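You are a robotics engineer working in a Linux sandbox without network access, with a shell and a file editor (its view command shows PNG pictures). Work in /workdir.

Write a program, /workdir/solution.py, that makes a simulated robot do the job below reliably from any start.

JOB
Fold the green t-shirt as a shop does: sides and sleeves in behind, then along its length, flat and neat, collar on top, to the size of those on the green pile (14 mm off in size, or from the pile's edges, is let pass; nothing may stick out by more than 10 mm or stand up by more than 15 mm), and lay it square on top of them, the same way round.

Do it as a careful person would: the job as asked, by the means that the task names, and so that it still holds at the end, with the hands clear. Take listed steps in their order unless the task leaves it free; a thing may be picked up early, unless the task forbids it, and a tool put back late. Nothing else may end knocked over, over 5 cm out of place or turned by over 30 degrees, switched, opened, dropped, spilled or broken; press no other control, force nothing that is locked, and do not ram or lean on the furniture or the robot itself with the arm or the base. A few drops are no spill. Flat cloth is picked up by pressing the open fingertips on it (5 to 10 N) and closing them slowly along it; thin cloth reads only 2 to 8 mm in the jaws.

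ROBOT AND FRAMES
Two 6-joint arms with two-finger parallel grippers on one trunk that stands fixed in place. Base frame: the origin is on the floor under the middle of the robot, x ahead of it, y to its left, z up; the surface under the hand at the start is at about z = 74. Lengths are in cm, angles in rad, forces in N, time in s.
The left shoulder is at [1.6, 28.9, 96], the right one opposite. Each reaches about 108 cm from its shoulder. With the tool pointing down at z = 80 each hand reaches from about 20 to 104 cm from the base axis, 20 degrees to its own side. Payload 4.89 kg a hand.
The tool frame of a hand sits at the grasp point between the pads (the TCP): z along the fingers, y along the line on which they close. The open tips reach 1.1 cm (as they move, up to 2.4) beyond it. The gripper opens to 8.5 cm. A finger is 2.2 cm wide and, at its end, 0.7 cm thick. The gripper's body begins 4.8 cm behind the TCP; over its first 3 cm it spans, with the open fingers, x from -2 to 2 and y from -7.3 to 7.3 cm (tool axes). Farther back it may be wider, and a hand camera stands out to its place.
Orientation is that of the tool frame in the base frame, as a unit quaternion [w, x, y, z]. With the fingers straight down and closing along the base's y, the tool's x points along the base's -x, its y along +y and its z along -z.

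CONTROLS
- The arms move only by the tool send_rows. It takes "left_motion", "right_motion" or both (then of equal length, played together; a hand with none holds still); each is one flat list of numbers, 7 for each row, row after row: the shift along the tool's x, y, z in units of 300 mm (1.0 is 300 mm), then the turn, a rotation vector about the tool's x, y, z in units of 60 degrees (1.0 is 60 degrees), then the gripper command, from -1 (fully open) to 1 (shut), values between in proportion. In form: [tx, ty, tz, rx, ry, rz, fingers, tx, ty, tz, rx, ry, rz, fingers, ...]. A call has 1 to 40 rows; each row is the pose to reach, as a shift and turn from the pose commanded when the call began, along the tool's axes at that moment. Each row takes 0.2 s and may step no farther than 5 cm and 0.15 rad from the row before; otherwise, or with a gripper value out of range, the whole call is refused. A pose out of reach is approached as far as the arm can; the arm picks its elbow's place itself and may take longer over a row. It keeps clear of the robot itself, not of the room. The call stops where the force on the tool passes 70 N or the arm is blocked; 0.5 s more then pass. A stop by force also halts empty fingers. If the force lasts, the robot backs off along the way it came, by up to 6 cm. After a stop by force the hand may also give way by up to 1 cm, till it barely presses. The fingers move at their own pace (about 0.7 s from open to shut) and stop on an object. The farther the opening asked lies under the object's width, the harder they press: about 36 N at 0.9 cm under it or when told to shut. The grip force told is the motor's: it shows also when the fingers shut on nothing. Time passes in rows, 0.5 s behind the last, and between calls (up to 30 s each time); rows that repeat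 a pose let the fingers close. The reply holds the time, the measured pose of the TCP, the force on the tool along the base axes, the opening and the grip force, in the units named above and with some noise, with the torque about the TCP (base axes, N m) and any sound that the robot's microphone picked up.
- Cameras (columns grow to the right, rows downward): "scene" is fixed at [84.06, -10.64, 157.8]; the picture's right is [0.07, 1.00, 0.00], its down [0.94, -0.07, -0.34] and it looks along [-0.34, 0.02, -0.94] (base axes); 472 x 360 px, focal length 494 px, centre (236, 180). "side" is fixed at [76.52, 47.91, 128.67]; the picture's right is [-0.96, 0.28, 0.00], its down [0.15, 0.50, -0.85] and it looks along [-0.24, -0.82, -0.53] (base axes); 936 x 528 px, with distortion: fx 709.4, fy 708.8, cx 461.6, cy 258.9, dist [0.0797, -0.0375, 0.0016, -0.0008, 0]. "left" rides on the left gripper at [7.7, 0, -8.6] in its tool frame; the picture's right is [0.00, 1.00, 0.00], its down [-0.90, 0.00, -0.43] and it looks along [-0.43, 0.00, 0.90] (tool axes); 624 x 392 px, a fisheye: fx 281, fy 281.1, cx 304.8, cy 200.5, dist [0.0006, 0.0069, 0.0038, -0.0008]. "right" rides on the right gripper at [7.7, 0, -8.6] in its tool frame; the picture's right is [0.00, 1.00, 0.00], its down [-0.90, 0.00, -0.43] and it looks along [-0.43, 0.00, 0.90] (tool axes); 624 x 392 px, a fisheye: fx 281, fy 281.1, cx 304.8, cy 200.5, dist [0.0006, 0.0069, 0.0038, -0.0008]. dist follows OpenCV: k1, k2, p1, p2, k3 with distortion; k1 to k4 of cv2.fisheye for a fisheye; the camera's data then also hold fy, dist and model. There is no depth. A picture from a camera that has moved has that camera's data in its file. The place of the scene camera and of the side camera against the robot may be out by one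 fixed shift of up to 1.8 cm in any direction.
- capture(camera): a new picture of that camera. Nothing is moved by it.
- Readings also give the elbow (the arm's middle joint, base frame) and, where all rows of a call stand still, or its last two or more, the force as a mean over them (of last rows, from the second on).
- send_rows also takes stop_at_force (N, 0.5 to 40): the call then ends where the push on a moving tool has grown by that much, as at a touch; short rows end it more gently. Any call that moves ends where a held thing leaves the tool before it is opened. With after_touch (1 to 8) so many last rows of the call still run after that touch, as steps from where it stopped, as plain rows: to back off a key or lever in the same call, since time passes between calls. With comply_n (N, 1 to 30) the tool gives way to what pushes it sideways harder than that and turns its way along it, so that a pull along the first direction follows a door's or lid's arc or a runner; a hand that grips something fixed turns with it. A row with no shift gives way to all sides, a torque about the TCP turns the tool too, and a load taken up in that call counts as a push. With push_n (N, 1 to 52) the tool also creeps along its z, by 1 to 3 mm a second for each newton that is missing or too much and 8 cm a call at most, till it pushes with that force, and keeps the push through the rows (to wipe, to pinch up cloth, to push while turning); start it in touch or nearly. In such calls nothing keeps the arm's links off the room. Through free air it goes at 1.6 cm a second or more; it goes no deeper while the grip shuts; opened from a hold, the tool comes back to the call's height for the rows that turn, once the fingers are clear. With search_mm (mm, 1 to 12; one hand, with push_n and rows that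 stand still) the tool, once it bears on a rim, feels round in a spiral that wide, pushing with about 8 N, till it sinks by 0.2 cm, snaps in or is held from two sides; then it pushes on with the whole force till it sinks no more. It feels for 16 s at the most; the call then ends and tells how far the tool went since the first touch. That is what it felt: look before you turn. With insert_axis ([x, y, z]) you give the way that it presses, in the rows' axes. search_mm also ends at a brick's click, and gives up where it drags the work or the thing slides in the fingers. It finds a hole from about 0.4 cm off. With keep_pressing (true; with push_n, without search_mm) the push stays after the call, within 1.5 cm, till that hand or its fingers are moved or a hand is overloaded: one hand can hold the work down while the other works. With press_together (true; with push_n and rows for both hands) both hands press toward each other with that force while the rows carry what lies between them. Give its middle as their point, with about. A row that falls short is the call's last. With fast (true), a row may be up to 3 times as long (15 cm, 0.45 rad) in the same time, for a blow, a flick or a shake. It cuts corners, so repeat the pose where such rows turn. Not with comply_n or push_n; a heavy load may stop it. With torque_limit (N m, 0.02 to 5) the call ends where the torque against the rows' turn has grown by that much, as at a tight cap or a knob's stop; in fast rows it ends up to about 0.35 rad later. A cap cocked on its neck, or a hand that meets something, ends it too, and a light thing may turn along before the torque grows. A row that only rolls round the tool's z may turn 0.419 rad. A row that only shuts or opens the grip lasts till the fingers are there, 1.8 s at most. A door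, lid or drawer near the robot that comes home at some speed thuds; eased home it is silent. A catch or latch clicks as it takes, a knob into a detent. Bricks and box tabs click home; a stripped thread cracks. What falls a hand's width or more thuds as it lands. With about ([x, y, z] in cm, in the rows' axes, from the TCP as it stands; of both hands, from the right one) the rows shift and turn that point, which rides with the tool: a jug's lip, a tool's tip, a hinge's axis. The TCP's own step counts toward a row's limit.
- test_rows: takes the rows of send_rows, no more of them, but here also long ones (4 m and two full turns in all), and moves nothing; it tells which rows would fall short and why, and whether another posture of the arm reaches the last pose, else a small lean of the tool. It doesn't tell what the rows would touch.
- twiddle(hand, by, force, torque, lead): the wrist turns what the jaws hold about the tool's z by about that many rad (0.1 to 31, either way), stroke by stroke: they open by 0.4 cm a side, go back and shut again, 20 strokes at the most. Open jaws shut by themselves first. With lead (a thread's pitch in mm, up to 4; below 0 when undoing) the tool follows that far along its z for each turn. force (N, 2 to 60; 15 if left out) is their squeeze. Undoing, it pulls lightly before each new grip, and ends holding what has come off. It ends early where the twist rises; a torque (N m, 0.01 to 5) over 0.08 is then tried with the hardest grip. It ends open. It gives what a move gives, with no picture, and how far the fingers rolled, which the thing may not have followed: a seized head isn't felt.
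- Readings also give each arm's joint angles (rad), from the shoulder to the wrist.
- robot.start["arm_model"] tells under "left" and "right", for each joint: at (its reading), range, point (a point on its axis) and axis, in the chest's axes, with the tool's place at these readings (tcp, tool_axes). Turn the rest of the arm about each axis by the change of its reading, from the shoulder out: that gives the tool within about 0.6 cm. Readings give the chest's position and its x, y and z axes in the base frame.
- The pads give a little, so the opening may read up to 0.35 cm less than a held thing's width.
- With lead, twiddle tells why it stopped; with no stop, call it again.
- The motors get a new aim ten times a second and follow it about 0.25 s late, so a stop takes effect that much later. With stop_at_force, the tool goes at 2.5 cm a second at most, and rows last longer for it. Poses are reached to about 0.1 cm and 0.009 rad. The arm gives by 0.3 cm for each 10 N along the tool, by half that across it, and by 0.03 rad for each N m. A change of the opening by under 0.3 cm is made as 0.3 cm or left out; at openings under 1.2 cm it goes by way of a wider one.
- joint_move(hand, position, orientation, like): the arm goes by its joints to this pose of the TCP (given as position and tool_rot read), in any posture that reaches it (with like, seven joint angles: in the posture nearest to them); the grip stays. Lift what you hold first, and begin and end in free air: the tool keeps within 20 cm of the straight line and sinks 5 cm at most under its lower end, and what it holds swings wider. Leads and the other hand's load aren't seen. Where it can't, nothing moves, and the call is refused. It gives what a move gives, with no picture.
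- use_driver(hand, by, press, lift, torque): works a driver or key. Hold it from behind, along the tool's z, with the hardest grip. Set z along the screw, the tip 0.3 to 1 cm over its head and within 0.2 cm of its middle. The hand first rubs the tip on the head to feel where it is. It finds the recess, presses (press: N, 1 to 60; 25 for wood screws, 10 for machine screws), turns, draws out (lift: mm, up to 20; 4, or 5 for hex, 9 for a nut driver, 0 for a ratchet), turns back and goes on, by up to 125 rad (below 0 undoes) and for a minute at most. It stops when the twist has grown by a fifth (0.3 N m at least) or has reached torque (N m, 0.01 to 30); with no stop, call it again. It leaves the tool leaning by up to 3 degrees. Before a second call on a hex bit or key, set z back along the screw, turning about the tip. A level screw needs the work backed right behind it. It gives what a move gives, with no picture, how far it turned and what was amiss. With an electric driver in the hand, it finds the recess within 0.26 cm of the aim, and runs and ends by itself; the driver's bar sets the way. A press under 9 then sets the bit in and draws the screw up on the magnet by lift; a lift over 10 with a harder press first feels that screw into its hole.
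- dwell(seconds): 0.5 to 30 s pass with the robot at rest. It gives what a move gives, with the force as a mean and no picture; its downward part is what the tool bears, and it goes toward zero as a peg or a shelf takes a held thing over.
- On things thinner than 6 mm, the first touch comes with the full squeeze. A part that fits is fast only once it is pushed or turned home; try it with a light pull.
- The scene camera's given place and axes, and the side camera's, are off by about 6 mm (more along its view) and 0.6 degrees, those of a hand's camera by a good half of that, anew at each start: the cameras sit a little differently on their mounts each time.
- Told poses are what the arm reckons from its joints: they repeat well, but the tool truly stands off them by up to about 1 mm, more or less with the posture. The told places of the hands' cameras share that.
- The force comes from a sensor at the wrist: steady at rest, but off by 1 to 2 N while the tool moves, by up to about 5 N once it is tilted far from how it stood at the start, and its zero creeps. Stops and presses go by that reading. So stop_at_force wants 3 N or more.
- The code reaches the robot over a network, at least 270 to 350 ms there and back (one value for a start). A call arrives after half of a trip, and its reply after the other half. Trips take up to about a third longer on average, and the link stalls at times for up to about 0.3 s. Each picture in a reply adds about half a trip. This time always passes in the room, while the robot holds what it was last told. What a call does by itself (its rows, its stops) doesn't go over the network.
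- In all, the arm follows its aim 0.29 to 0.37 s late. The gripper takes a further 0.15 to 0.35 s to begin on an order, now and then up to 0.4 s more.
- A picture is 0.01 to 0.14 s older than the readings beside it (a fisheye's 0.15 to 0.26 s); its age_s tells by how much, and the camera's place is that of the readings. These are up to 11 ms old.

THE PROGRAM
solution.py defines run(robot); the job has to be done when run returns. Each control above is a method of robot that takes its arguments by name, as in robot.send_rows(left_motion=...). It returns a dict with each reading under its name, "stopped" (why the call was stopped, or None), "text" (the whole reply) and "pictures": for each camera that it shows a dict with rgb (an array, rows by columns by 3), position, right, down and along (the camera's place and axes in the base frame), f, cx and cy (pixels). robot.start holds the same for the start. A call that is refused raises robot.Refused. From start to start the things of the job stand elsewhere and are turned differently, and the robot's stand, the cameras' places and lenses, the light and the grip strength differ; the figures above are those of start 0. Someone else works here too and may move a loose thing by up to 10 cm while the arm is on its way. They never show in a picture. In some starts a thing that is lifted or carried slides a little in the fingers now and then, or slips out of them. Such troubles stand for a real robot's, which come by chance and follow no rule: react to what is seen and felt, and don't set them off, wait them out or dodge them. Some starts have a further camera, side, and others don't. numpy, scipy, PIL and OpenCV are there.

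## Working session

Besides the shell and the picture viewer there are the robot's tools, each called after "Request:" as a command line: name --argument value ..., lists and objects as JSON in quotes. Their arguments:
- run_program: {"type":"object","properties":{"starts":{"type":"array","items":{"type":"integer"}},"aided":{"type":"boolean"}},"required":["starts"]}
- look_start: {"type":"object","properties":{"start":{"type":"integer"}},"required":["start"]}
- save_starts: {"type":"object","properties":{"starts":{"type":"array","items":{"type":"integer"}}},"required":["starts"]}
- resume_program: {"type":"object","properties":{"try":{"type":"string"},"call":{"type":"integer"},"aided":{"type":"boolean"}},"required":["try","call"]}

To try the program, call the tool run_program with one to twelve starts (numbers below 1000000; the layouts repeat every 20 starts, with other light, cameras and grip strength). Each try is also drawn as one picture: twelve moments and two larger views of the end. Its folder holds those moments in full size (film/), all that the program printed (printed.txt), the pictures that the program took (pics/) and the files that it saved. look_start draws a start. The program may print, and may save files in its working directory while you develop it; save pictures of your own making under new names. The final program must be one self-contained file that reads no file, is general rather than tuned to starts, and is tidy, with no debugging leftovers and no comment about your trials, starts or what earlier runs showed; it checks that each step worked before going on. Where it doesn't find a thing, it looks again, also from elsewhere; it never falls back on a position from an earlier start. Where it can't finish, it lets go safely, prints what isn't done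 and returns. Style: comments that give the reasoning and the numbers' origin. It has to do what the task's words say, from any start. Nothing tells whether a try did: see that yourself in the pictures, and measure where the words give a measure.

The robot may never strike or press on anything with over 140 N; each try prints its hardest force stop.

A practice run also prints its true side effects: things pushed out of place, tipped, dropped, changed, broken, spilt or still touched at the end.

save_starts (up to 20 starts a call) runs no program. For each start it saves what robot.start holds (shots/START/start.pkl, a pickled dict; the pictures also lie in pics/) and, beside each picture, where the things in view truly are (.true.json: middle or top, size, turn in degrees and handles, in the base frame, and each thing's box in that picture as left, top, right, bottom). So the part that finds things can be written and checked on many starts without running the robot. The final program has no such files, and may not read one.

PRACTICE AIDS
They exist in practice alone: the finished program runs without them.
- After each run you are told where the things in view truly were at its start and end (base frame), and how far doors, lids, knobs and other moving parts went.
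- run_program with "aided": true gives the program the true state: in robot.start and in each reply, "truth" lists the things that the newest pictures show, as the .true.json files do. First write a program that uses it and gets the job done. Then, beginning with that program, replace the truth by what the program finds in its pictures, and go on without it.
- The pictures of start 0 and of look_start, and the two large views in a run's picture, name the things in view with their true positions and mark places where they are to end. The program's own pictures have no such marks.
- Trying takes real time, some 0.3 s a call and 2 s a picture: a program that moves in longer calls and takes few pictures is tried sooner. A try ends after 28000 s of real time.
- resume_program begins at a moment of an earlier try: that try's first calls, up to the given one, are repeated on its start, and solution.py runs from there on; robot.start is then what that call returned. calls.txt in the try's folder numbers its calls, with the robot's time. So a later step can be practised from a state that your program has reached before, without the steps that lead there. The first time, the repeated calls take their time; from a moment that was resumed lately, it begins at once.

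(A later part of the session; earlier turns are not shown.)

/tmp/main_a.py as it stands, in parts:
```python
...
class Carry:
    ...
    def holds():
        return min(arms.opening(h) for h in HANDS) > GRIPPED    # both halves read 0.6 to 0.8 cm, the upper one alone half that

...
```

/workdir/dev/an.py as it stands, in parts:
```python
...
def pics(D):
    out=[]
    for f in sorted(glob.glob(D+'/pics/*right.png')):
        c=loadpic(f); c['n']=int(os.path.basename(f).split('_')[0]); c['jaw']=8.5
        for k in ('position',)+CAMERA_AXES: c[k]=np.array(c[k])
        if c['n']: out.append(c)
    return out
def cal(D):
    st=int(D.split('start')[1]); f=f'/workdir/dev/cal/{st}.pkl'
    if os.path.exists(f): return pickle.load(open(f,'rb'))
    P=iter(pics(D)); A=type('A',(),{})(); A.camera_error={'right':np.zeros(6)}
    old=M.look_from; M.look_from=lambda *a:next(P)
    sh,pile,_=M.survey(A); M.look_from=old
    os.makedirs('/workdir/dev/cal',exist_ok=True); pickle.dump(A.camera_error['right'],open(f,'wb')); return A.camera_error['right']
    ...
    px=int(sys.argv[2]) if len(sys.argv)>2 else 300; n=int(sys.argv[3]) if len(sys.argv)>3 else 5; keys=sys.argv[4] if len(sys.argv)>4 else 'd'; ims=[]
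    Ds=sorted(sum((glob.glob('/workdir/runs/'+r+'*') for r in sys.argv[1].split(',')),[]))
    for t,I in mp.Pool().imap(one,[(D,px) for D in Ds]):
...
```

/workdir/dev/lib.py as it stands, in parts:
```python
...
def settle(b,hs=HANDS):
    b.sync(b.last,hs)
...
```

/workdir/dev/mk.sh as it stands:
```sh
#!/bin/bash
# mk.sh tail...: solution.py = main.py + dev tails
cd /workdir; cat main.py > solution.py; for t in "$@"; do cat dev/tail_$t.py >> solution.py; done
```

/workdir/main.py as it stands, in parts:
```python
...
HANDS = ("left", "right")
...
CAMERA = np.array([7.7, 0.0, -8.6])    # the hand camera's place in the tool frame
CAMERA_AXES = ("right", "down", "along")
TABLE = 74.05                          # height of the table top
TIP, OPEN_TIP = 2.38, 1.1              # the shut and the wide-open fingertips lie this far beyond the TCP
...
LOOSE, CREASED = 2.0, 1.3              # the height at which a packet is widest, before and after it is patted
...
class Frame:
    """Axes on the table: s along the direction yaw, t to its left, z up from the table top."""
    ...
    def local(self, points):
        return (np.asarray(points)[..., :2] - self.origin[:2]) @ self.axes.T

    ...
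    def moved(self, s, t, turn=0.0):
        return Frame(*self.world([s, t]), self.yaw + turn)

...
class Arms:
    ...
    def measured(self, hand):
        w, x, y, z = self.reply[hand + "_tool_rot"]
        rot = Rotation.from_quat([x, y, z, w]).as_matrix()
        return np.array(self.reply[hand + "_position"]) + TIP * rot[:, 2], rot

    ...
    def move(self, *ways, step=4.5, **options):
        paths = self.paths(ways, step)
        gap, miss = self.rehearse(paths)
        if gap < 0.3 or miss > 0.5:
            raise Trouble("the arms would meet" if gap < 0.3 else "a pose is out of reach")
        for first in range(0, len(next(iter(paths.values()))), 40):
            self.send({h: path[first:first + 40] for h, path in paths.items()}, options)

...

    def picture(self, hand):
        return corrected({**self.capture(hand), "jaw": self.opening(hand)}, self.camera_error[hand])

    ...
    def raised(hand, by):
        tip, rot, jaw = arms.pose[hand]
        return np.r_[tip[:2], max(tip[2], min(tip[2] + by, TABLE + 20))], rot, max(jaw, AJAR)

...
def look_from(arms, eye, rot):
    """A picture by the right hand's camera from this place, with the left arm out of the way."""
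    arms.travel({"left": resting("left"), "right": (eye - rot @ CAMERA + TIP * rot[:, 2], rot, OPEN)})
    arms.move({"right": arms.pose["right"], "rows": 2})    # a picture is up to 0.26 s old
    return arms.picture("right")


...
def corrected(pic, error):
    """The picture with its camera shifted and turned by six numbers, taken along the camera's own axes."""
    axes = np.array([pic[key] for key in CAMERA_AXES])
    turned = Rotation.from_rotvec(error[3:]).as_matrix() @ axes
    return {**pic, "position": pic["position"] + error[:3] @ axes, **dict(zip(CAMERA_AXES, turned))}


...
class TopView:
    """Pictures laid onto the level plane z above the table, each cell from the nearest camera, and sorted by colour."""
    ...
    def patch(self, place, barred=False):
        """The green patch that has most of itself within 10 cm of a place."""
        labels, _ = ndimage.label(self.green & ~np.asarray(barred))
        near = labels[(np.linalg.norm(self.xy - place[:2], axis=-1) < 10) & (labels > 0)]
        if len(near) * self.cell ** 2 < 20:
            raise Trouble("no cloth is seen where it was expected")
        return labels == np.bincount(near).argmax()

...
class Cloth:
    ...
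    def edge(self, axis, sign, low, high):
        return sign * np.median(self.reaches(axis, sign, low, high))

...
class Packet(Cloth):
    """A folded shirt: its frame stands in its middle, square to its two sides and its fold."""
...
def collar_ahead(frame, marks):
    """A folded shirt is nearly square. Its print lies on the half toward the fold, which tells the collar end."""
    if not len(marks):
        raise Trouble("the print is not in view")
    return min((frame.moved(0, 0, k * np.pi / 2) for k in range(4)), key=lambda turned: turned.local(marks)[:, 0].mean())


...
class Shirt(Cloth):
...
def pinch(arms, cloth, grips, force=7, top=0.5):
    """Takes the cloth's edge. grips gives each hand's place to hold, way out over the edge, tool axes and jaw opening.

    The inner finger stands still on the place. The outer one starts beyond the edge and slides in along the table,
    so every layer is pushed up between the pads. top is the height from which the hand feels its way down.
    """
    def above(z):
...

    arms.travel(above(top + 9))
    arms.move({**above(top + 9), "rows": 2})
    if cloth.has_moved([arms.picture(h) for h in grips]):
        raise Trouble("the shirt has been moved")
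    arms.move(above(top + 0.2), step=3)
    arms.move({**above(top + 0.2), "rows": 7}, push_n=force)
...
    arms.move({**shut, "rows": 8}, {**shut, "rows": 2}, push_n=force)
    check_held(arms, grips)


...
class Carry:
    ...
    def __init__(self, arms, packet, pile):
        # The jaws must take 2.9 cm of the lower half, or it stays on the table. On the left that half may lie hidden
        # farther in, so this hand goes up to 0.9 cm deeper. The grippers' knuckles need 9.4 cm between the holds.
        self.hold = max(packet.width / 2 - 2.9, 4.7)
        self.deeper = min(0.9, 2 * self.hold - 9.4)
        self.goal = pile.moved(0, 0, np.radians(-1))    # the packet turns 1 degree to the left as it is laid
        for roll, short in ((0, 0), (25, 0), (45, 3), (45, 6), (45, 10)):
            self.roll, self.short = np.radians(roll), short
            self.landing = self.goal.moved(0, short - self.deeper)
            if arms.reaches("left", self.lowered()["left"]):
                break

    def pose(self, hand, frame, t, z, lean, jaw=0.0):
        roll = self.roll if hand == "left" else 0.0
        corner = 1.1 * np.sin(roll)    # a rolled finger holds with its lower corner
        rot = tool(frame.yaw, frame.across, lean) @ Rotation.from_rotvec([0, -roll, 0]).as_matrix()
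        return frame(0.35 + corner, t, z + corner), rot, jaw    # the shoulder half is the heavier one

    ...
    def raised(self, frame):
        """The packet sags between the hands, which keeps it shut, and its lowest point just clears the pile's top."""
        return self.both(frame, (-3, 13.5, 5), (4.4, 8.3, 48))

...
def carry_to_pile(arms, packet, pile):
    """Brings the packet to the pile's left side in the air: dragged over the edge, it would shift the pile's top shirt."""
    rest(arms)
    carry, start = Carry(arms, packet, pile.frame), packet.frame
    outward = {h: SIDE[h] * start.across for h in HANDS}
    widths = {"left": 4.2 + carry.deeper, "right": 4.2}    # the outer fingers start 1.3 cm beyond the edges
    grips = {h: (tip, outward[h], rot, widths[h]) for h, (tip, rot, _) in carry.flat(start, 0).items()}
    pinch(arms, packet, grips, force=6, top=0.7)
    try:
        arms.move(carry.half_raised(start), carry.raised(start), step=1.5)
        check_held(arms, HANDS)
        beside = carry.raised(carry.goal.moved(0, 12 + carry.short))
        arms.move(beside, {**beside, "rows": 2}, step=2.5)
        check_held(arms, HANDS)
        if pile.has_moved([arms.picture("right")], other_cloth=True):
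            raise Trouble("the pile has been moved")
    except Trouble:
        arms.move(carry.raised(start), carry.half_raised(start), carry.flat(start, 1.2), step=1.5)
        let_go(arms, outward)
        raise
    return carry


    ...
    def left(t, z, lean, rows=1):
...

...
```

View /workdir/dev/s.png

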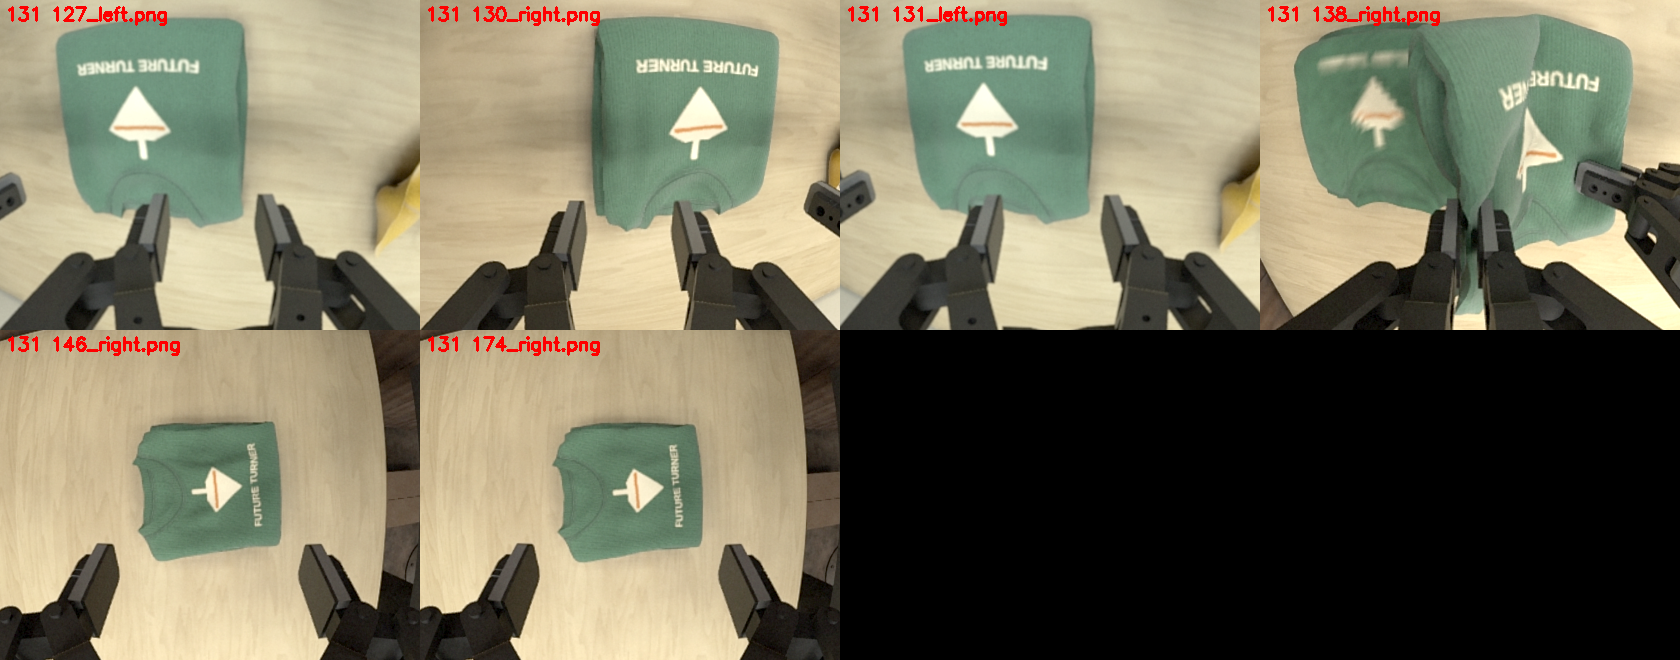

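```bash
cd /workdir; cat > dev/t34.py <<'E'
# true places of the inner fingers at the carry pinch against the packet as seen
import sys; sys.path.insert(0,'/workdir/dev')
from an import *
def tip_of(f):
    c=json.load(open(f)); A=np.array([c[k] for k in CAMERA_AXES]).T; B=np.array([[0,1,0],[-.9026,0,-.4305],[-.4305,0,.9026]]).T
    R=A@np.linalg.inv(B); return np.array(c['position'])-R@CAMERA+TIP*R[:,2],R
def one(D):
    st=int(D.split('start')[1]); e=cal(D); p=None
    L=sorted(glob.glob(D+'/pics/*left.json'))[-1]; n=int(os.path.basename(L)[:3]); Rf=[f for k in (-1,1) for f in glob.glob(D+'/pics/%03d_right.json'%(n+k))][0]
    for c in pics(D)[::-1]:
        if c['n']>n or c['along'][2]>-0.99 or abs(c['position'][2]-TABLE-33-CREASED)>.35: continue
        c=corrected(c,e); o=c['position'][:2]; V=TopView([c],o,(24,24),CREASED); m=V.patch(o)
        p=Packet(V,m,collar_ahead(Frame(*V.xy[m].mean(0),np.radians(cv2.minAreaRect(V.xy[m].astype(np.float32))[2])),V.xy[V.print&m])); break
    if p is None: return '%d ?'%st
    hold=max(p.width/2-2.9,4.7); l,r=(tip_of(f)[0] for f in (L,Rf)); a,b=p.frame.local(l),p.frame.local(r)
    el,er=p.edge(1,1,-1,1.5),p.edge(1,-1,-1,1.5)
    return '%d w %.1f y %+.1f | left off s %+.2f t %+.2f z %+.2f depth %.2f | right off s %+.2f t %+.2f z %+.2f depth %.2f | print %+.2f'%(st,p.width,p.frame.origin[1],a[0]-.35,a[1]-2.1-hold,l[2]-TABLE-9.7,el-a[1]+2.1,b[0]-.35,b[1]+2.1+hold,r[2]-TABLE-9.7,b[1]+2.1-er,np.median(p.frame.local(V.xy[V.print&m])[:,1]))
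import multiprocessing as mp
for t in mp.Pool().imap(one,sorted(sum((glob.glob('/workdir/runs/'+r+'_*') for r in sys.argv[1].split(',')),[]))): print(t)
E
python3 dev/t34.py 088,106,119,126
```

```text
100 w 15.6 y -1.1 | left off s +0.62 t -0.04 z +0.80 depth 3.03 | right off s -0.23 t -0.09 z -0.24 depth 2.82 | print +0.25
101 w 16.1 y -0.0 | left off s -0.00 t +0.09 z -0.04 depth 2.84 | right off s +0.02 t +0.08 z +0.23 depth 3.01 | print -0.30
multiprocessing.pool.RemoteTraceback: 
"""
Traceback (most recent call last):
  File "/workdir/dev/t34.py", line 9, in one
    L=sorted(glob.glob(D+'/pics/*left.json'))[-1]; n=int(os.path.basename(L)[:3]); Rf=[f for k in (-1,1) for f in glob.glob(D+'/pics/%03d_right.json'%(n+k))][0]
                                                                                      ~~~~~~~~~~~~~~~~~~~~~~~~~~~~~~~~~~~~~~~~~~~~~~~~~~~~~~~~~~~~~~~~~~~~~~~^^^
IndexError: list index out of range
"""

The above exception was the direct cause of the following exception:

Traceback (most recent call last):
  File "/workdir/dev/t34.py", line 19, in <module>
    for t in mp.Pool().imap(one,sorted(sum((glob.glob('/workdir/runs/'+r+'_*') for r in sys.argv[1].split(',')),[]))): print(t)
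             ~~~~~~~~~~~~~~^^^^^^^^^^^^^^^^^^^^^^^^^^^^^^^^^^^^^^^^^^^^^^^^^^^^^^^^^^^^^^^^^^^^^^^^^^^^^^^^^^^^^^^^^^
IndexError: list index out of range
```

```bash
cd /workdir && python3 - <<'E'
s=open('dev/t34.py').read()
s=s.replace("import multiprocessing as mp","def two(D):\n    try: return one(D)\n    except Exception as e: return D[-3:]+' '+repr(e)\nimport multiprocessing as mp").replace("imap(one,","imap(two,")
open('dev/t34.py','w').write(s)
E
python3 dev/t34.py 088,106,119,126
```

```text
100 w 15.6 y -1.1 | left off s +0.62 t -0.04 z +0.80 depth 3.03 | right off s -0.23 t -0.09 z -0.24 depth 2.82 | print +0.25
101 w 16.1 y -0.0 | left off s -0.00 t +0.09 z -0.04 depth 2.84 | right off s +0.02 t +0.08 z +0.23 depth 3.01 | print -0.30
102 IndexError('list index out of range')
103 w 15.3 y +7.4 | left off s -0.09 t -0.19 z -0.05 depth 3.13 | right off s +0.24 t -0.04 z +0.07 depth 2.86 | print +0.32
105 IndexError('list index out of range')
107 w 15.9 y +0.1 | left off s -0.18 t +0.07 z -0.02 depth 2.85 | right off s -0.10 t -0.08 z -0.18 depth 2.90 | print -0.39
109 w 15.6 y -0.3 | left off s +0.06 t -0.12 z -0.01 depth 3.11 | right off s -0.08 t -0.06 z +0.09 depth 2.89 | print +0.28
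112 w 15.6 y -0.5 | left off s +0.10 t -0.05 z -0.06 depth 3.08 | right off s +0.18 t +0.10 z +0.16 depth 3.02 | print +0.24
114 w 15.8 y -0.2 | left off s +0.04 t +0.08 z -0.05 depth 2.82 | right off s +0.13 t +0.02 z -0.41 depth 2.92 | print +0.05
116 w 16.3 y -0.2 | left off s +0.00 t +0.16 z -0.07 depth 2.68 | right off s +0.09 t +0.01 z -0.01 depth 2.92 | print +0.30
120 w 15.8 y -0.5 | left off s +0.65 t +0.04 z +0.74 depth 2.91 | right off s -0.05 t -0.06 z +0.06 depth 2.84 | print -0.12
122 w 15.9 y +0.1 | left off s -0.04 t +0.06 z -0.01 depth 2.94 | right off s -0.04 t +0.02 z +0.16 depth 2.92 | print +0.10
124 w 16.0 y +2.1 | left off s -0.04 t +0.16 z +0.13 depth 2.78 | right off s +0.04 t -0.04 z +0.05 depth 2.91 | print +0.07
126 w 15.7 y +0.4 | left off s +0.07 t -0.03 z -0.14 depth 3.00 | right off s +0.06 t -0.11 z +0.07 depth 2.80 | print -0.20
128 w 16.0 y -0.0 | left off s -0.07 t -0.09 z +0.03 depth 3.04 | right off s +0.02 t +0.10 z +0.07 depth 3.01 | print +0.29
130 w 15.7 y -0.3 | left off s -0.04 t +0.03 z +0.02 depth 2.93 | right off s +0.08 t -0.16 z +0.03 depth 2.73 | print +0.02
131 w 15.8 y +8.2 | left off s +0.25 t +0.38 z +0.05 depth 2.49 | right off s +0.32 t +0.01 z -0.32 depth 2.97 | print +0.29
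133 w 15.3 y +1.2 | left off s +0.10 t +0.05 z +0.01 depth 2.90 | right off s +0.19 t -0.10 z -0.10 depth 2.83 | print +0.06
135 w 15.0 y -0.0 | left off s -0.03 t +0.10 z +0.07 depth 2.88 | right off s -0.04 t -0.04 z +0.22 depth 2.89 | print +0.02
137 w 15.7 y +1.2 | left off s -0.06 t +0.11 z +0.09 depth 2.76 | right off s +0.05 t -0.07 z +0.04 depth 2.84 | print +0.03
138 w 15.7 y -0.0 | left off s -0.15 t -0.14 z +0.05 depth 3.10 | right off s -0.10 t -0.15 z -0.14 depth 2.80 | print -0.15
139 w 15.7 y +1.3 | left off s +0.00 t -0.09 z -0.02 depth 3.03 | right off s -0.12 t -0.16 z +0.07 depth 2.74 | print -0.07
140 w 15.5 y -0.4 | left off s +0.73 t -0.13 z +0.85 depth 3.08 | right off s +0.00 t -0.06 z +0.02 depth 2.86 | print +0.01
141 w 15.6 y +0.1 | left off s -0.01 t -0.11 z +0.12 depth 3.12 | right off s +0.10 t -0.08 z +0.11 depth 2.85 | print +0.04
143 w 15.5 y +6.8 | left off s +0.12 t -0.13 z -0.22 depth 3.03 | right off s +0.06 t -0.09 z +0.01 depth 2.81 | print +0.19
145 w 15.7 y -0.3 | left off s +0.13 t +0.05 z -0.02 depth 2.94 | right off s -0.02 t -0.04 z +0.07 depth 2.86 | print +0.10
147 w 15.6 y -0.1 | left off s -0.18 t -0.11 z -0.02 depth 2.97 | right off s -0.06 t -0.04 z -0.29 depth 2.88 | print +0.02
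149 w 15.7 y +0.5 | left off s -0.23 t -0.05 z -0.04 depth 3.07 | right off s -0.03 t +0.03 z +0.02 depth 2.98 | print -0.07
151 w 15.4 y -0.3 | left off s -0.03 t -0.05 z +0.07 depth 2.95 | right off s +0.04 t -0.15 z -0.04 depth 2.86 | print +0.05
152 w 15.4 y -0.3 | left off s +0.39 t +0.20 z -0.19 depth 2.74 | right off s +0.24 t -0.18 z +0.17 depth 2.74 | print -0.07
154 w 15.9 y -0.1 | left off s -0.09 t -0.18 z -0.02 depth 3.07 | right off s -0.18 t -0.11 z -0.35 depth 2.87 | print -0.09
156 w 15.9 y -0.4 | left off s -0.11 t -0.09 z -0.07 depth 3.02 | right off s -0.01 t -0.04 z -0.08 depth 2.92 | print -0.35
157 w 15.8 y +1.2 | left off s -0.22 t -0.01 z -0.06 depth 2.95 | right off s -0.04 t +0.05 z +0.04 depth 2.96 | print -0.02
159 w 15.5 y +2.3 | left off s +0.02 t +0.16 z -0.01 depth 2.82 | right off s -0.04 t -0.01 z +0.07 depth 2.89 | print -0.11
160 w 15.4 y -0.9 | left off s +0.63 t -0.07 z +0.68 depth 3.04 | right off s -0.13 t +0.02 z -0.08 depth 3.02 | print -0.18
162 w 15.7 y -0.1 | left off s -0.13 t +0.10 z +0.14 depth 2.81 | right off s +0.03 t -0.09 z -0.01 depth 2.86 | print -0.04
163 w 15.7 y +7.3 | left off s +0.09 t +0.11 z -0.17 depth 2.82 | right off s +0.07 t -0.06 z +0.01 depth 2.86 | print -0.17
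164 w 15.9 y +1.3 | left off s -0.09 t +0.11 z +0.04 depth 2.78 | right off s +0.23 t -0.04 z -0.23 depth 2.91 | print -0.28
166 w 15.8 y +0.1 | left off s -0.13 t -0.17 z -0.02 depth 3.08 | right off s -0.03 t -0.05 z +0.14 depth 2.95 | print -0.25
168 w 15.9 y -0.1 | left off s +0.12 t +0.09 z +0.00 depth 2.81 | right off s +0.03 t -0.12 z +0.09 depth 2.81 | print -0.04
170 w 15.5 y -0.3 | left off s -0.07 t -0.11 z -0.02 depth 3.07 | right off s +0.04 t -0.01 z +0.12 depth 2.91 | print +0.24
172 IndexError('list index out of range')
173 w 15.8 y +2.1 | left off s -0.07 t +0.27 z -0.27 depth 2.68 | right off s +0.02 t -0.15 z -0.06 depth 2.76 | print +0.03
175 w 16.0 y -0.0 | left off s -0.31 t -0.16 z -0.11 depth 3.03 | right off s -0.07 t +0.05 z +0.01 depth 2.96 | print -0.12
178 w 15.7 y -0.2 | left off s +0.07 t +0.07 z +0.05 depth 2.92 | right off s -0.18 t -0.22 z -0.16 depth 2.70 | print +0.00
180 w 15.5 y -1.3 | left off s +0.70 t -0.11 z +0.83 depth 3.17 | right off s -0.03 t +0.02 z -0.03 depth 2.97 | print -0.15
```

```bash
cd /workdir && python3 - <<'E'
s=open('main.py').read()
def rep(a,b):
    global s
    assert s.count(a)==1,(a,s.count(a)); s=s.replace(a,b)
rep('''    def picture(self, hand):
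''','''    def settle(self, hands):
        """Stands still in free air, as a picture is up to 0.26 s old, and takes the hands' places anew from the readings.

        Rows are relative, so their small errors would otherwise add up to some 0.3 cm.
        """
        self.move({**{h: self.pose[h] for h in hands}, "rows": 2})
        for h in hands:
            self.pose[h] = (self.measured(h)[0], *self.pose[h][1:])

    def picture(self, hand):
''')
rep('''    arms.move({"right": arms.pose["right"], "rows": 2})    # a picture is up to 0.26 s old
''','''    arms.settle(["right"])
''')
rep('''    arms.move({**above(top + 9), "rows": 2})
''','''    arms.settle(grips)
''')
rep('''        beside = carry.raised(carry.goal.moved(0, 12 + carry.short))
        arms.move(beside, {**beside, "rows": 2}, step=2.5)
''','''        arms.move(carry.raised(carry.goal.moved(0, 12 + carry.short)), step=2.5)
        arms.settle(HANDS)
''')
rep('''        # The jaws must take 2.9 cm of the lower half, or it stays on the table. On the left that half may lie hidden
        # farther in, so this hand goes up to 0.9 cm deeper. The grippers' knuckles need 9.4 cm between the holds.
''','''        # With under 2.7 cm of an edge in the jaws, the lower half may stay on the table. That half tends to lie a little to
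        # the right, so the left hand goes deeper still, as far as the knuckles allow: they need 9.4 cm between the holds.
''')
open('main.py','w').write(s)
E
dev/mk.sh; diff dev/main_126.py solution.py; awk 'length>130' solution.py; for l in 0 3 11 12 7; do (python3 dev/fake.py $l 2>&1 | tail -3 | cut -c1-260) & done; wait
```

```text
272a273,281
>     def settle(self, hands):
>         """Stands still in free air, as a picture is up to 0.26 s old, and takes the hands' places anew from the readings.
> 
>         Rows are relative, so their small errors would otherwise add up to some 0.3 cm.
>         """
>         self.move({**{h: self.pose[h] for h in hands}, "rows": 2})
>         for h in hands:
>             self.pose[h] = (self.measured(h)[0], *self.pose[h][1:])
> 
310c319
<     arms.move({"right": arms.pose["right"], "rows": 2})    # a picture is up to 0.26 s old
---
>     arms.settle(["right"])
620,621c629,630
< def pinch(arms, cloth, grips, width, force=7, top=0.5):
<     """Takes the cloth's edge. grips gives for each hand the place to hold, the way out over the edge and the tool's axes.
---
> def pinch(arms, cloth, grips, force=7, top=0.5):
>     """Takes the cloth's edge. grips gives each hand's place to hold, way out over the edge, tool axes and jaw opening.
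627c636
<         return {h: (place + out * width / 2 + z * UP, rot, width) for h, (place, out, rot) in grips.items()}
---
>         return {h: (place + out * width / 2 + z * UP, rot, width) for h, (place, out, rot, width) in grips.items()}
630c639
<     arms.move({**above(top + 9), "rows": 2})
---
>     arms.settle(grips)
635c644
<     shut = {h: (arms.pose[h][0] - out * (width / 2 - 0.15), arms.pose[h][1], 0.0) for h, (_, out, _) in grips.items()}
---
>     shut = {h: (arms.pose[h][0] - out * (width / 2 - 0.15), arms.pose[h][1], 0.0) for h, (_, out, _, width) in grips.items()}
738c747
<     pinch(arms, shirt, {h: (tip, unit(start.yaw + SIDE[h] * SLOPE), rot) for h, (tip, rot, _) in flat.items()}, 3.2)
---
>     pinch(arms, shirt, {h: (tip, unit(start.yaw + SIDE[h] * SLOPE), rot, 3.2) for h, (tip, rot, _) in flat.items()})
777,778c786,787
<     grips = {far: (frame(shirt.hem + 2, side * hem_t), out, rot), near: (frame(tip[0] - 0.6, side * sleeve_t), out, rot)}
<     pinch(arms, shirt, grips, 3.0)
---
>     places = {far: frame(shirt.hem + 2, side * hem_t), near: frame(tip[0] - 0.6, side * sleeve_t)}
>     pinch(arms, shirt, {h: (place, out, rot, 3.0) for h, place in places.items()})
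798c807
<     pinch(arms, strip, {hand: (frame(collar - depth, middle), frame.along, rot)}, depth - 0.5, force=8, top=0.3)
---
>     pinch(arms, strip, {hand: (frame(collar - depth, middle), frame.along, rot, depth - 0.5)}, force=8, top=0.3)
842c851,854
<         self.hold = max(packet.width / 2 - 2.9, 4.7)    # any nearer, the two grippers' knuckles would touch
---
>         # With under 2.7 cm of an edge in the jaws, the lower half may stay on the table. That half tends to lie a little to
>         # the right, so the left hand goes deeper still, as far as the knuckles allow: they need 9.4 cm between the holds.
>         self.hold = max(packet.width / 2 - 2.9, 4.7)
>         self.deeper = min(0.9, 2 * self.hold - 9.4)
845a858
>             self.landing = self.goal.moved(0, short - self.deeper)
859c872
<         return self.both(frame, (-self.hold, z, -12), (self.hold, z, 12))
---
>         return self.both(frame, (-self.hold, z, -12), (self.hold - self.deeper, z, 12))
870c883
<         return self.both(self.goal.moved(0, 1.5 + self.short), (-2.8, 11.2, 14), (4.4, PILE_TOP + 1.85, 52))
---
>         return self.both(self.landing.moved(0, 1.5), (-2.8, 11.2, 14), (4.4, PILE_TOP + 1.85, 52))
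878c891,893
<     pinch(arms, packet, {h: (tip, outward[h], rot) for h, (tip, rot, _) in carry.flat(start, 0).items()}, 4.2, force=6, top=0.7)
---
>     widths = {"left": 4.2 + carry.deeper, "right": 4.2}    # the outer fingers start 1.3 cm beyond the edges
>     grips = {h: (tip, outward[h], rot, widths[h]) for h, (tip, rot, _) in carry.flat(start, 0).items()}
>     pinch(arms, packet, grips, force=6, top=0.7)
882,883c897,898
<         beside = carry.raised(carry.goal.moved(0, 12 + carry.short))
<         arms.move(beside, {**beside, "rows": 2}, step=2.5)
---
>         arms.move(carry.raised(carry.goal.moved(0, 12 + carry.short)), step=2.5)
>         arms.settle(HANDS)
897c912
<         return {"left": carry.pose("left", carry.goal, t + carry.short, PILE_TOP + z, lean, AJAR), "rows": rows}
---
>         return {"left": carry.pose("left", carry.landing, t, PILE_TOP + z, lean, AJAR), "rows": rows}
902c917
<     arms.move(carry.both(carry.goal.moved(0, 4 + carry.short), (-3, 13, 10), (4.4, 7.8, 50)), carry.lowered(), step=1.5)
---
>     arms.move(carry.both(carry.landing.moved(0, 4), (-3, 13, 10), (4.4, 7.8, 50)), carry.lowered(), step=1.5)
11 calls 129 t 285 cpu 7 gap 1.1 table 3.9 ymin -50.3 ik 0.05 |  The shirt measures 17.8 x 16.1 cm; its edges lie -0.5 to +0.1 cm beyond the pile's.
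12 calls 129 t 285 cpu 7 gap 1.1 table 3.9 ymin -53.1 ik 0.05 |  The shirt measures 17.7 x 16.0 cm; its edges lie -0.5 to +0.1 cm beyond the pile's.
7 calls 129 t 285 cpu 7 gap 1.1 table 3.9 ymin -54.7 ik 0.05 | pat 3.0 lay_dow 2.0 The shirt measures 17.7 x 16.0 cm; its edges lie -0.5 to +0.1 cm beyond the pile's.
0 calls 129 t 288 cpu 7 gap 1.1 table 2.6 ymin -59.7 ik 0.05 |  The shirt measures 17.7 x 16.0 cm; its edges lie -0.5 to +0.1 cm beyond the pile's.
3 calls 129 t 288 cpu 8 gap 1.3 table 3.5 ymin -47.0 ik 0.05 |  The shirt measures 17.7 x 16.1 cm; its edges lie -0.5 to +0.1 cm beyond the pile's.
```

```bash
cd /workdir && cp main.py dev/main_132.py && cmp main.py solution.py
```

```text
(no output)
```

Request:
run_program --starts '[181,183,185,187,189,191,193,194,196,197,199,200]'

```text
start 181: the program ran to its end; ended at 338 s after 161 calls; force stops 0; side effects: none; picture: runs/132_start181/film.png
truly, at the start (base frame, cm): green t-shirt middle [68.5, -0.4, 74.2], its own corners (two of the hem, then the upper outer ends) [[52.3, 15.4, 74.2], [48.6, -11.2, 74.4], [74.3, -22.3, 74.3], [80.0, 19.1, 74.3]], the middle of its top edge [84.4, -2.6, 74.2], 100% lying open; duster middle [61.2, 38.0, 75.8], its own corners [[58.7, 49.2, 74.5], [60.5, 39.5, 74.1], [70.2, 29.5, 74.8], [55.1, 40.9, 74.3]], 25% lying open; folded green t-shirt middle [70.4, -34.8, 77.0], turned -77.0 degrees; folded green t-shirt middle [70.1, -34.0, 75.0], turned -80.0 degrees
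truly, at the end (base frame, cm): green t-shirt middle [69.4, -35.2, 79.1], its own corners (two of the hem, then the upper outer ends) [[75.3, -31.5, 78.9], [76.1, -37.5, 78.9], [70.7, -31.3, 79.7], [73.6, -38.2, 78.9]], the middle of its top edge [78.4, -33.2, 78.2], 30% lying open; duster middle [61.2, 38.0, 75.8], its own corners [[58.7, 49.2, 74.5], [60.5, 39.5, 74.1], [70.2, 29.5, 74.8], [55.1, 40.9, 74.3]], 25% lying open; folded green t-shirt middle [70.4, -34.8, 77.0], turned -77.0 degrees; folded green t-shirt middle [70.1, -34.0, 75.0], turned -80.0 degrees
The shirt measures 18.5 x 16.1 cm; its edges lie -0.1 to +0.6 cm beyond the pile's.

start 183: the program ran to its end; ended at 293 s after 141 calls; force stops 0; side effects: none; picture: runs/132_start183/film.png
truly, at the start (base frame, cm): green t-shirt middle [67.7, 3.4, 74.2], its own corners (two of the hem, then the upper outer ends) [[49.3, 16.6, 74.2], [49.6, -10.3, 74.4], [76.7, -17.4, 74.3], [76.2, 24.4, 74.3]], the middle of its top edge [83.7, 3.6, 74.2], 100% lying open; folded green t-shirt middle [45.8, -27.3, 77.0], turned -73.0 degrees; duster middle [61.2, 38.0, 75.8], its own corners [[58.7, 49.2, 74.5], [60.5, 39.5, 74.1], [70.2, 29.5, 74.8], [55.1, 40.9, 74.3]], 25% lying open; folded green t-shirt middle [45.4, -26.5, 75.0], turned -75.0 degrees
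truly, at the end (base frame, cm): green t-shirt middle [44.9, -27.7, 79.0], its own corners (two of the hem, then the upper outer ends) [[50.6, -22.7, 79.0], [52.3, -29.4, 78.9], [45.9, -23.0, 79.5], [49.7, -30.1, 78.9]], the middle of its top edge [53.7, -25.2, 78.2], 30% lying open; folded green t-shirt middle [45.8, -27.3, 77.0], turned -73.0 degrees; folded green t-shirt middle [45.4, -26.5, 75.0], turned -75.0 degrees; duster middle [61.2, 38.0, 75.8], its own corners [[58.7, 49.2, 74.5], [60.5, 39.5, 74.1], [70.2, 29.5, 74.8], [55.1, 40.9, 74.3]], 25% lying open
The shirt measures 18.2 x 16.0 cm; its edges lie -0.2 to +0.4 cm beyond the pile's.

start 185: the program ran to its end; ended at 291 s after 141 calls; force stops 0; side effects: none; picture: runs/132_start185/film.png
truly, at the start (base frame, cm): green t-shirt middle [60.2, 0.4, 74.2], its own corners (two of the hem, then the upper outer ends) [[44.2, 16.4, 74.2], [40.3, -10.2, 74.4], [65.8, -21.5, 74.3], [72.0, 19.8, 74.3]], the middle of its top edge [76.2, -2.0, 74.2], 100% lying open; folded green t-shirt middle [69.6, -34.6, 77.0], turned -69.0 degrees; folded green t-shirt middle [69.2, -33.9, 75.0], turned -72.0 degrees; duster middle [61.2, 38.0, 75.8], its own corners [[58.7, 49.2, 74.5], [60.5, 39.5, 74.1], [70.2, 29.5, 74.8], [55.1, 40.9, 74.3]], 25% lying open
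truly, at the end (base frame, cm): green t-shirt middle [68.9, -34.7, 79.0], its own corners (two of the hem, then the upper outer ends) [[74.2, -29.8, 78.9], [76.6, -36.1, 79.0], [70.0, -30.0, 79.4], [73.7, -37.3, 78.9]], the middle of its top edge [77.6, -31.8, 78.2], 30% lying open; duster middle [61.2, 38.0, 75.8], its own corners [[58.7, 49.2, 74.5], [60.5, 39.5, 74.1], [70.2, 29.5, 74.8], [55.1, 40.9, 74.3]], 25% lying open; folded green t-shirt middle [69.6, -34.6, 77.0], turned -69.0 degrees; folded green t-shirt middle [69.2, -33.9, 75.0], turned -72.0 degrees
The shirt measures 18.3 x 15.7 cm; its edges lie -0.2 to +0.2 cm beyond the pile's.

start 187: the program ran to its end; ended at 300 s after 149 calls; force stops 0; side effects: none; picture: runs/132_start187/film.png
truly, at the start (base frame, cm): green t-shirt middle [69.1, 1.4, 74.2], its own corners (two of the hem, then the upper outer ends) [[52.8, 17.2, 74.2], [49.3, -9.5, 74.4], [75.0, -20.4, 74.3], [80.5, 21.0, 74.3]], the middle of its top edge [85.0, -0.7, 74.2], 100% lying open; duster middle [61.2, 38.0, 75.8], its own corners [[58.7, 49.2, 74.5], [60.5, 39.5, 74.1], [70.2, 29.5, 74.8], [55.1, 40.9, 74.3]], 25% lying open; folded green t-shirt middle [64.3, -40.4, 77.0], turned -63.0 degrees; folded green t-shirt middle [63.7, -39.8, 75.0], turned -66.0 degrees
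truly, at the end (base frame, cm): green t-shirt middle [63.6, -40.6, 79.0], its own corners (two of the hem, then the upper outer ends) [[68.5, -34.7, 79.0], [71.4, -42.8, 79.0], [64.5, -36.5, 79.4], [68.3, -42.2, 78.7]], the middle of its top edge [71.7, -36.7, 78.2], 31% lying open; duster middle [61.2, 38.0, 75.8], its own corners [[58.7, 49.2, 74.5], [60.5, 39.5, 74.1], [70.2, 29.5, 74.8], [55.1, 40.9, 74.3]], 25% lying open; folded green t-shirt middle [64.3, -40.4, 77.0], turned -63.0 degrees; folded green t-shirt middle [63.7, -39.8, 75.0], turned -66.0 degrees
The shirt measures 18.1 x 16.6 cm; its edges lie +0.1 to +0.3 cm beyond the pile's.

start 189: the program ran to its end; ended at 288 s after 141 calls; force stops 0; side effects: none; picture: runs/132_start189/film.png
truly, at the start (base frame, cm): green t-shirt middle [68.9, 2.0, 74.2], its own corners (two of the hem, then the upper outer ends) [[49.9, 14.4, 74.2], [51.5, -12.5, 74.4], [78.8, -18.4, 74.3], [76.4, 23.4, 74.3]], the middle of its top edge [84.9, 2.9, 74.2], 100% lying open; folded green t-shirt middle [60.8, -38.2, 77.0], turned -58.0 degrees; folded green t-shirt middle [60.2, -38.1, 75.0], turned -60.0 degrees; duster middle [61.2, 38.0, 75.8], its own corners [[58.7, 49.2, 74.5], [60.5, 39.5, 74.1], [70.2, 29.5, 74.8], [55.1, 40.9, 74.3]], 25% lying open
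truly, at the end (base frame, cm): green t-shirt middle [60.2, -38.4, 79.0], its own corners (two of the hem, then the upper outer ends) [[64.8, -32.1, 79.0], [68.2, -37.4, 79.0], [59.4, -33.5, 79.5], [64.9, -39.5, 78.9]], the middle of its top edge [67.5, -33.7, 78.2], 30% lying open; folded green t-shirt middle [61.0, -38.4, 77.0], turned -57.0 degrees; duster middle [61.2, 38.0, 75.8], its own corners [[58.7, 49.2, 74.5], [60.5, 39.5, 74.1], [70.2, 29.5, 74.8], [55.1, 40.9, 74.3]], 25% lying open; folded green t-shirt middle [60.3, -38.2, 75.0], turned -60.0 degrees
The shirt measures 17.9 x 15.9 cm; its edges lie -0.3 to +0.2 cm beyond the pile's.

start 191: the program ran to its end; ended at 283 s after 141 calls; force stops 0; side effects: none; picture: runs/132_start191/film.png
truly, at the start (base frame, cm): green t-shirt middle [57.2, 0.2, 74.2], its own corners (two of the hem, then the upper outer ends) [[37.2, 10.9, 74.2], [41.1, -15.7, 74.4], [68.9, -19.2, 74.3], [62.8, 22.2, 74.3]], the middle of its top edge [73.1, 2.6, 74.2], 100% lying open; folded green t-shirt middle [58.6, -36.1, 77.0], turned -80.0 degrees; folded green t-shirt middle [58.3, -35.2, 75.0], turned -82.0 degrees; duster middle [61.2, 38.0, 75.8], its own corners [[58.7, 49.2, 74.5], [60.5, 39.5, 74.1], [70.2, 29.5, 74.8], [55.1, 40.9, 74.3]], 25% lying open
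truly, at the end (base frame, cm): green t-shirt middle [57.7, -36.2, 79.0], its own corners (two of the hem, then the upper outer ends) [[64.4, -31.4, 79.0], [65.5, -38.2, 79.0], [59.6, -31.9, 79.5], [61.3, -40.1, 78.9]], the middle of its top edge [66.5, -34.9, 78.3], 29% lying open; folded green t-shirt middle [58.6, -36.1, 77.0], turned -80.0 degrees; folded green t-shirt middle [58.3, -35.2, 75.0], turned -82.0 degrees; duster middle [61.2, 38.0, 75.8], its own corners [[58.7, 49.2, 74.5], [60.5, 39.5, 74.1], [70.2, 29.5, 74.8], [55.1, 40.9, 74.3]], 25% lying open
The shirt measures 18.0 x 15.6 cm; its edges lie -0.3 to +0.2 cm beyond the pile's.

start 193: the program ran to its end; ended at 284 s after 141 calls; force stops 0; side effects: none; picture: runs/132_start193/film.png
truly, at the start (base frame, cm): green t-shirt middle [72.9, -3.8, 74.2], its own corners (two of the hem, then the upper outer ends) [[53.3, 7.7, 74.2], [56.2, -19.1, 74.4], [83.8, -23.6, 74.3], [79.4, 17.9, 74.3]], the middle of its top edge [88.9, -2.1, 74.2], 100% lying open; folded green t-shirt middle [53.1, -33.1, 77.0], turned -86.0 degrees; folded green t-shirt middle [52.9, -32.7, 75.0], turned -89.0 degrees; duster middle [66.2, 33.0, 75.8], its own corners [[63.7, 44.2, 74.5], [65.5, 34.5, 74.1], [75.1, 24.5, 74.8], [60.1, 35.9, 74.3]], 25% lying open
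truly, at the end (base frame, cm): green t-shirt middle [52.4, -33.4, 79.0], its own corners (two of the hem, then the upper outer ends) [[59.1, -30.3, 79.0], [59.4, -36.2, 79.0], [54.1, -28.9, 79.5], [56.1, -37.1, 79.0]], the middle of its top edge [61.6, -33.2, 78.2], 29% lying open; folded green t-shirt middle [53.1, -33.1, 77.0], turned -86.0 degrees; folded green t-shirt middle [52.9, -32.7, 75.0], turned -89.0 degrees; duster middle [66.2, 33.0, 75.8], its own corners [[63.7, 44.2, 74.5], [65.5, 34.5, 74.1], [75.1, 24.5, 74.8], [60.1, 35.9, 74.3]], 25% lying open
The shirt measures 18.2 x 15.5 cm; its edges lie -0.4 to +0.2 cm beyond the pile's.

start 194: the program ran to its end; ended at 278 s after 141 calls; force stops 0; side effects: none; picture: runs/132_start194/film.png
truly, at the start (base frame, cm): green t-shirt middle [68.0, 3.3, 74.2], its own corners (two of the hem, then the upper outer ends) [[49.3, 16.2, 74.2], [50.2, -10.7, 74.4], [77.4, -17.3, 74.3], [76.1, 24.4, 74.3]], the middle of its top edge [84.0, 3.8, 74.2], 100% lying open; duster middle [61.2, 38.0, 75.8], its own corners [[58.7, 49.2, 74.5], [60.5, 39.5, 74.1], [70.2, 29.5, 74.8], [55.1, 40.9, 74.3]], 25% lying open; folded green t-shirt middle [71.2, -33.3, 77.0], turned -111.0 degrees; folded green t-shirt middle [70.9, -33.3, 75.0], turned -114.0 degrees
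truly, at the end (base frame, cm): green t-shirt middle [70.5, -32.8, 79.0], its own corners (two of the hem, then the upper outer ends) [[78.2, -33.0, 79.0], [76.0, -38.5, 79.0], [74.2, -29.2, 79.4], [72.6, -37.3, 78.9]], the middle of its top edge [78.5, -36.1, 78.2], 29% lying open; duster middle [61.2, 38.0, 75.8], its own corners [[58.7, 49.2, 74.5], [60.5, 39.5, 74.1], [70.2, 29.5, 74.8], [55.1, 40.9, 74.3]], 25% lying open; folded green t-shirt middle [71.2, -33.2, 77.0], turned -111.0 degrees; folded green t-shirt middle [70.9, -33.3, 75.0], turned -114.0 degrees
The shirt measures 18.0 x 15.7 cm; its edges lie -0.3 to +0.2 cm beyond the pile's.

start 196: the program ran to its end; ended at 301 s after 150 calls; force stops 0; side effects: none; picture: runs/132_start196/film.png
truly, at the start (base frame, cm): green t-shirt middle [66.1, -11.4, 74.2], its own corners (two of the hem, then the upper outer ends) [[48.2, 2.4, 74.2], [47.7, -24.5, 74.4], [74.5, -32.5, 74.3], [75.4, 9.3, 74.3]], the middle of its top edge [82.2, -11.8, 74.2], 100% lying open; folded green t-shirt middle [46.8, -41.6, 77.0], turned -72.0 degrees; duster middle [61.2, 28.0, 75.8], its own corners [[58.7, 39.2, 74.5], [60.5, 29.5, 74.1], [70.1, 19.5, 74.8], [55.1, 30.9, 74.3]], 25% lying open; folded green t-shirt middle [46.5, -40.9, 75.0], turned -75.0 degrees
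truly, at the end (base frame, cm): green t-shirt middle [46.0, -41.7, 79.0], its own corners (two of the hem, then the upper outer ends) [[52.2, -36.2, 78.9], [54.2, -43.5, 78.9], [47.1, -37.3, 79.4], [50.5, -43.8, 78.8]], the middle of its top edge [54.3, -39.2, 78.2], 30% lying open; folded green t-shirt middle [46.9, -41.6, 77.0], turned -72.0 degrees; duster middle [61.2, 28.0, 75.8], its own corners [[58.7, 39.2, 74.5], [60.5, 29.5, 74.1], [70.1, 19.5, 74.8], [55.1, 30.9, 74.3]], 25% lying open; folded green t-shirt middle [46.5, -40.9, 75.0], turned -75.0 degrees
The shirt measures 17.8 x 16.1 cm; its edges lie -0.4 to +0.3 cm beyond the pile's.

start 197: the program ran to its end; ended at 282 s after 141 calls; force stops 0; side effects: none; picture: runs/132_start197/film.png
truly, at the start (base frame, cm): green t-shirt middle [63.4, -4.8, 74.2], its own corners (two of the hem, then the upper outer ends) [[44.6, 7.9, 74.2], [45.7, -19.0, 74.4], [73.0, -25.3, 74.3], [71.3, 16.4, 74.3]], the middle of its top edge [79.4, -4.1, 74.2], 100% lying open; folded green t-shirt middle [54.5, -29.8, 77.0], turned -60.0 degrees; folded green t-shirt middle [54.0, -29.5, 75.0], turned -63.0 degrees; duster middle [66.2, 33.0, 75.8], its own corners [[63.7, 44.2, 74.5], [65.5, 34.5, 74.1], [75.1, 24.5, 74.8], [60.1, 35.9, 74.3]], 25% lying open
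truly, at the end (base frame, cm): green t-shirt middle [53.7, -30.0, 79.0], its own corners (two of the hem, then the upper outer ends) [[58.7, -24.1, 79.0], [61.4, -29.4, 79.0], [53.2, -25.1, 79.5], [58.1, -31.4, 79.2]], the middle of its top edge [61.4, -25.6, 78.2], 29% lying open; folded green t-shirt middle [54.5, -29.8, 77.0], turned -60.0 degrees; folded green t-shirt middle [54.0, -29.5, 75.0], turned -63.0 degrees; duster middle [66.2, 33.0, 75.8], its own corners [[63.7, 44.2, 74.5], [65.5, 34.5, 74.1], [75.1, 24.5, 74.8], [60.1, 35.9, 74.3]], 25% lying open
The shirt measures 17.9 x 15.6 cm; its edges lie -0.3 to +0.2 cm beyond the pile's.

start 199: the program ran to its end; ended at 277 s after 141 calls; force stops 0; side effects: none; picture: runs/132_start199/film.png
truly, at the start (base frame, cm): green t-shirt middle [60.4, -5.7, 74.2], its own corners (two of the hem, then the upper outer ends) [[41.7, 7.2, 74.2], [42.6, -19.7, 74.4], [69.8, -26.3, 74.3], [68.5, 15.5, 74.3]], the middle of its top edge [76.4, -5.2, 74.2], 100% lying open; folded green t-shirt middle [45.4, -32.8, 77.0], turned -91.0 degrees; folded green t-shirt middle [45.1, -32.7, 75.0], turned -94.0 degrees; duster middle [61.2, 33.0, 75.8], its own corners [[58.7, 44.2, 74.5], [60.5, 34.5, 74.1], [70.1, 24.5, 74.8], [55.1, 35.9, 74.3]], 25% lying open
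truly, at the end (base frame, cm): green t-shirt middle [44.7, -32.7, 79.0], its own corners (two of the hem, then the upper outer ends) [[52.0, -30.3, 79.0], [51.7, -36.3, 79.0], [47.2, -28.4, 79.5], [48.1, -36.1, 79.2]], the middle of its top edge [53.7, -33.2, 78.2], 29% lying open; folded green t-shirt middle [45.5, -32.8, 77.0], turned -91.0 degrees; folded green t-shirt middle [45.1, -32.7, 75.0], turned -94.0 degrees; duster middle [61.2, 33.0, 75.8], its own corners [[58.7, 44.2, 74.5], [60.5, 34.5, 74.1], [70.1, 24.5, 74.8], [55.1, 35.9, 74.3]], 25% lying open
The shirt measures 18.1 x 15.8 cm; its edges lie -0.1 to +0.3 cm beyond the pile's.

start 200: the program ran to its end; ended at 288 s after 141 calls; force stops 0; side effects: none; picture: runs/132_start200/film.png
truly, at the start (base frame, cm): green t-shirt middle [75.5, -7.5, 74.2], its own corners (two of the hem, then the upper outer ends) [[56.2, 4.3, 74.2], [58.6, -22.5, 74.4], [86.1, -27.6, 74.3], [82.5, 14.1, 74.3]], the middle of its top edge [91.6, -6.1, 74.2], 100% lying open; folded green t-shirt middle [72.5, -46.5, 77.0], turned -114.0 degrees; folded green t-shirt middle [72.2, -46.4, 75.0], turned -117.0 degrees; duster middle [71.2, 28.0, 75.8], its own corners [[68.7, 39.2, 74.5], [70.5, 29.5, 74.1], [80.1, 19.5, 74.8], [65.1, 30.9, 74.3]], 25% lying open
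truly, at the end (base frame, cm): green t-shirt middle [72.1, -46.0, 79.0], its own corners (two of the hem, then the upper outer ends) [[80.2, -46.6, 79.0], [76.7, -52.3, 79.0], [75.6, -42.8, 79.4], [73.9, -50.6, 78.9]], the middle of its top edge [80.1, -49.5, 78.3], 29% lying open; duster middle [71.2, 28.0, 75.8], its own corners [[68.7, 39.2, 74.5], [70.5, 29.5, 74.1], [80.1, 19.5, 74.8], [65.1, 30.9, 74.3]], 25% lying open; folded green t-shirt middle [72.5, -46.5, 77.0], turned -114.0 degrees; folded green t-shirt middle [72.2, -46.4, 75.0], turned -117.0 degrees
The shirt measures 17.7 x 15.9 cm; its edges lie -0.4 to +0.4 cm beyond the pile's.
```

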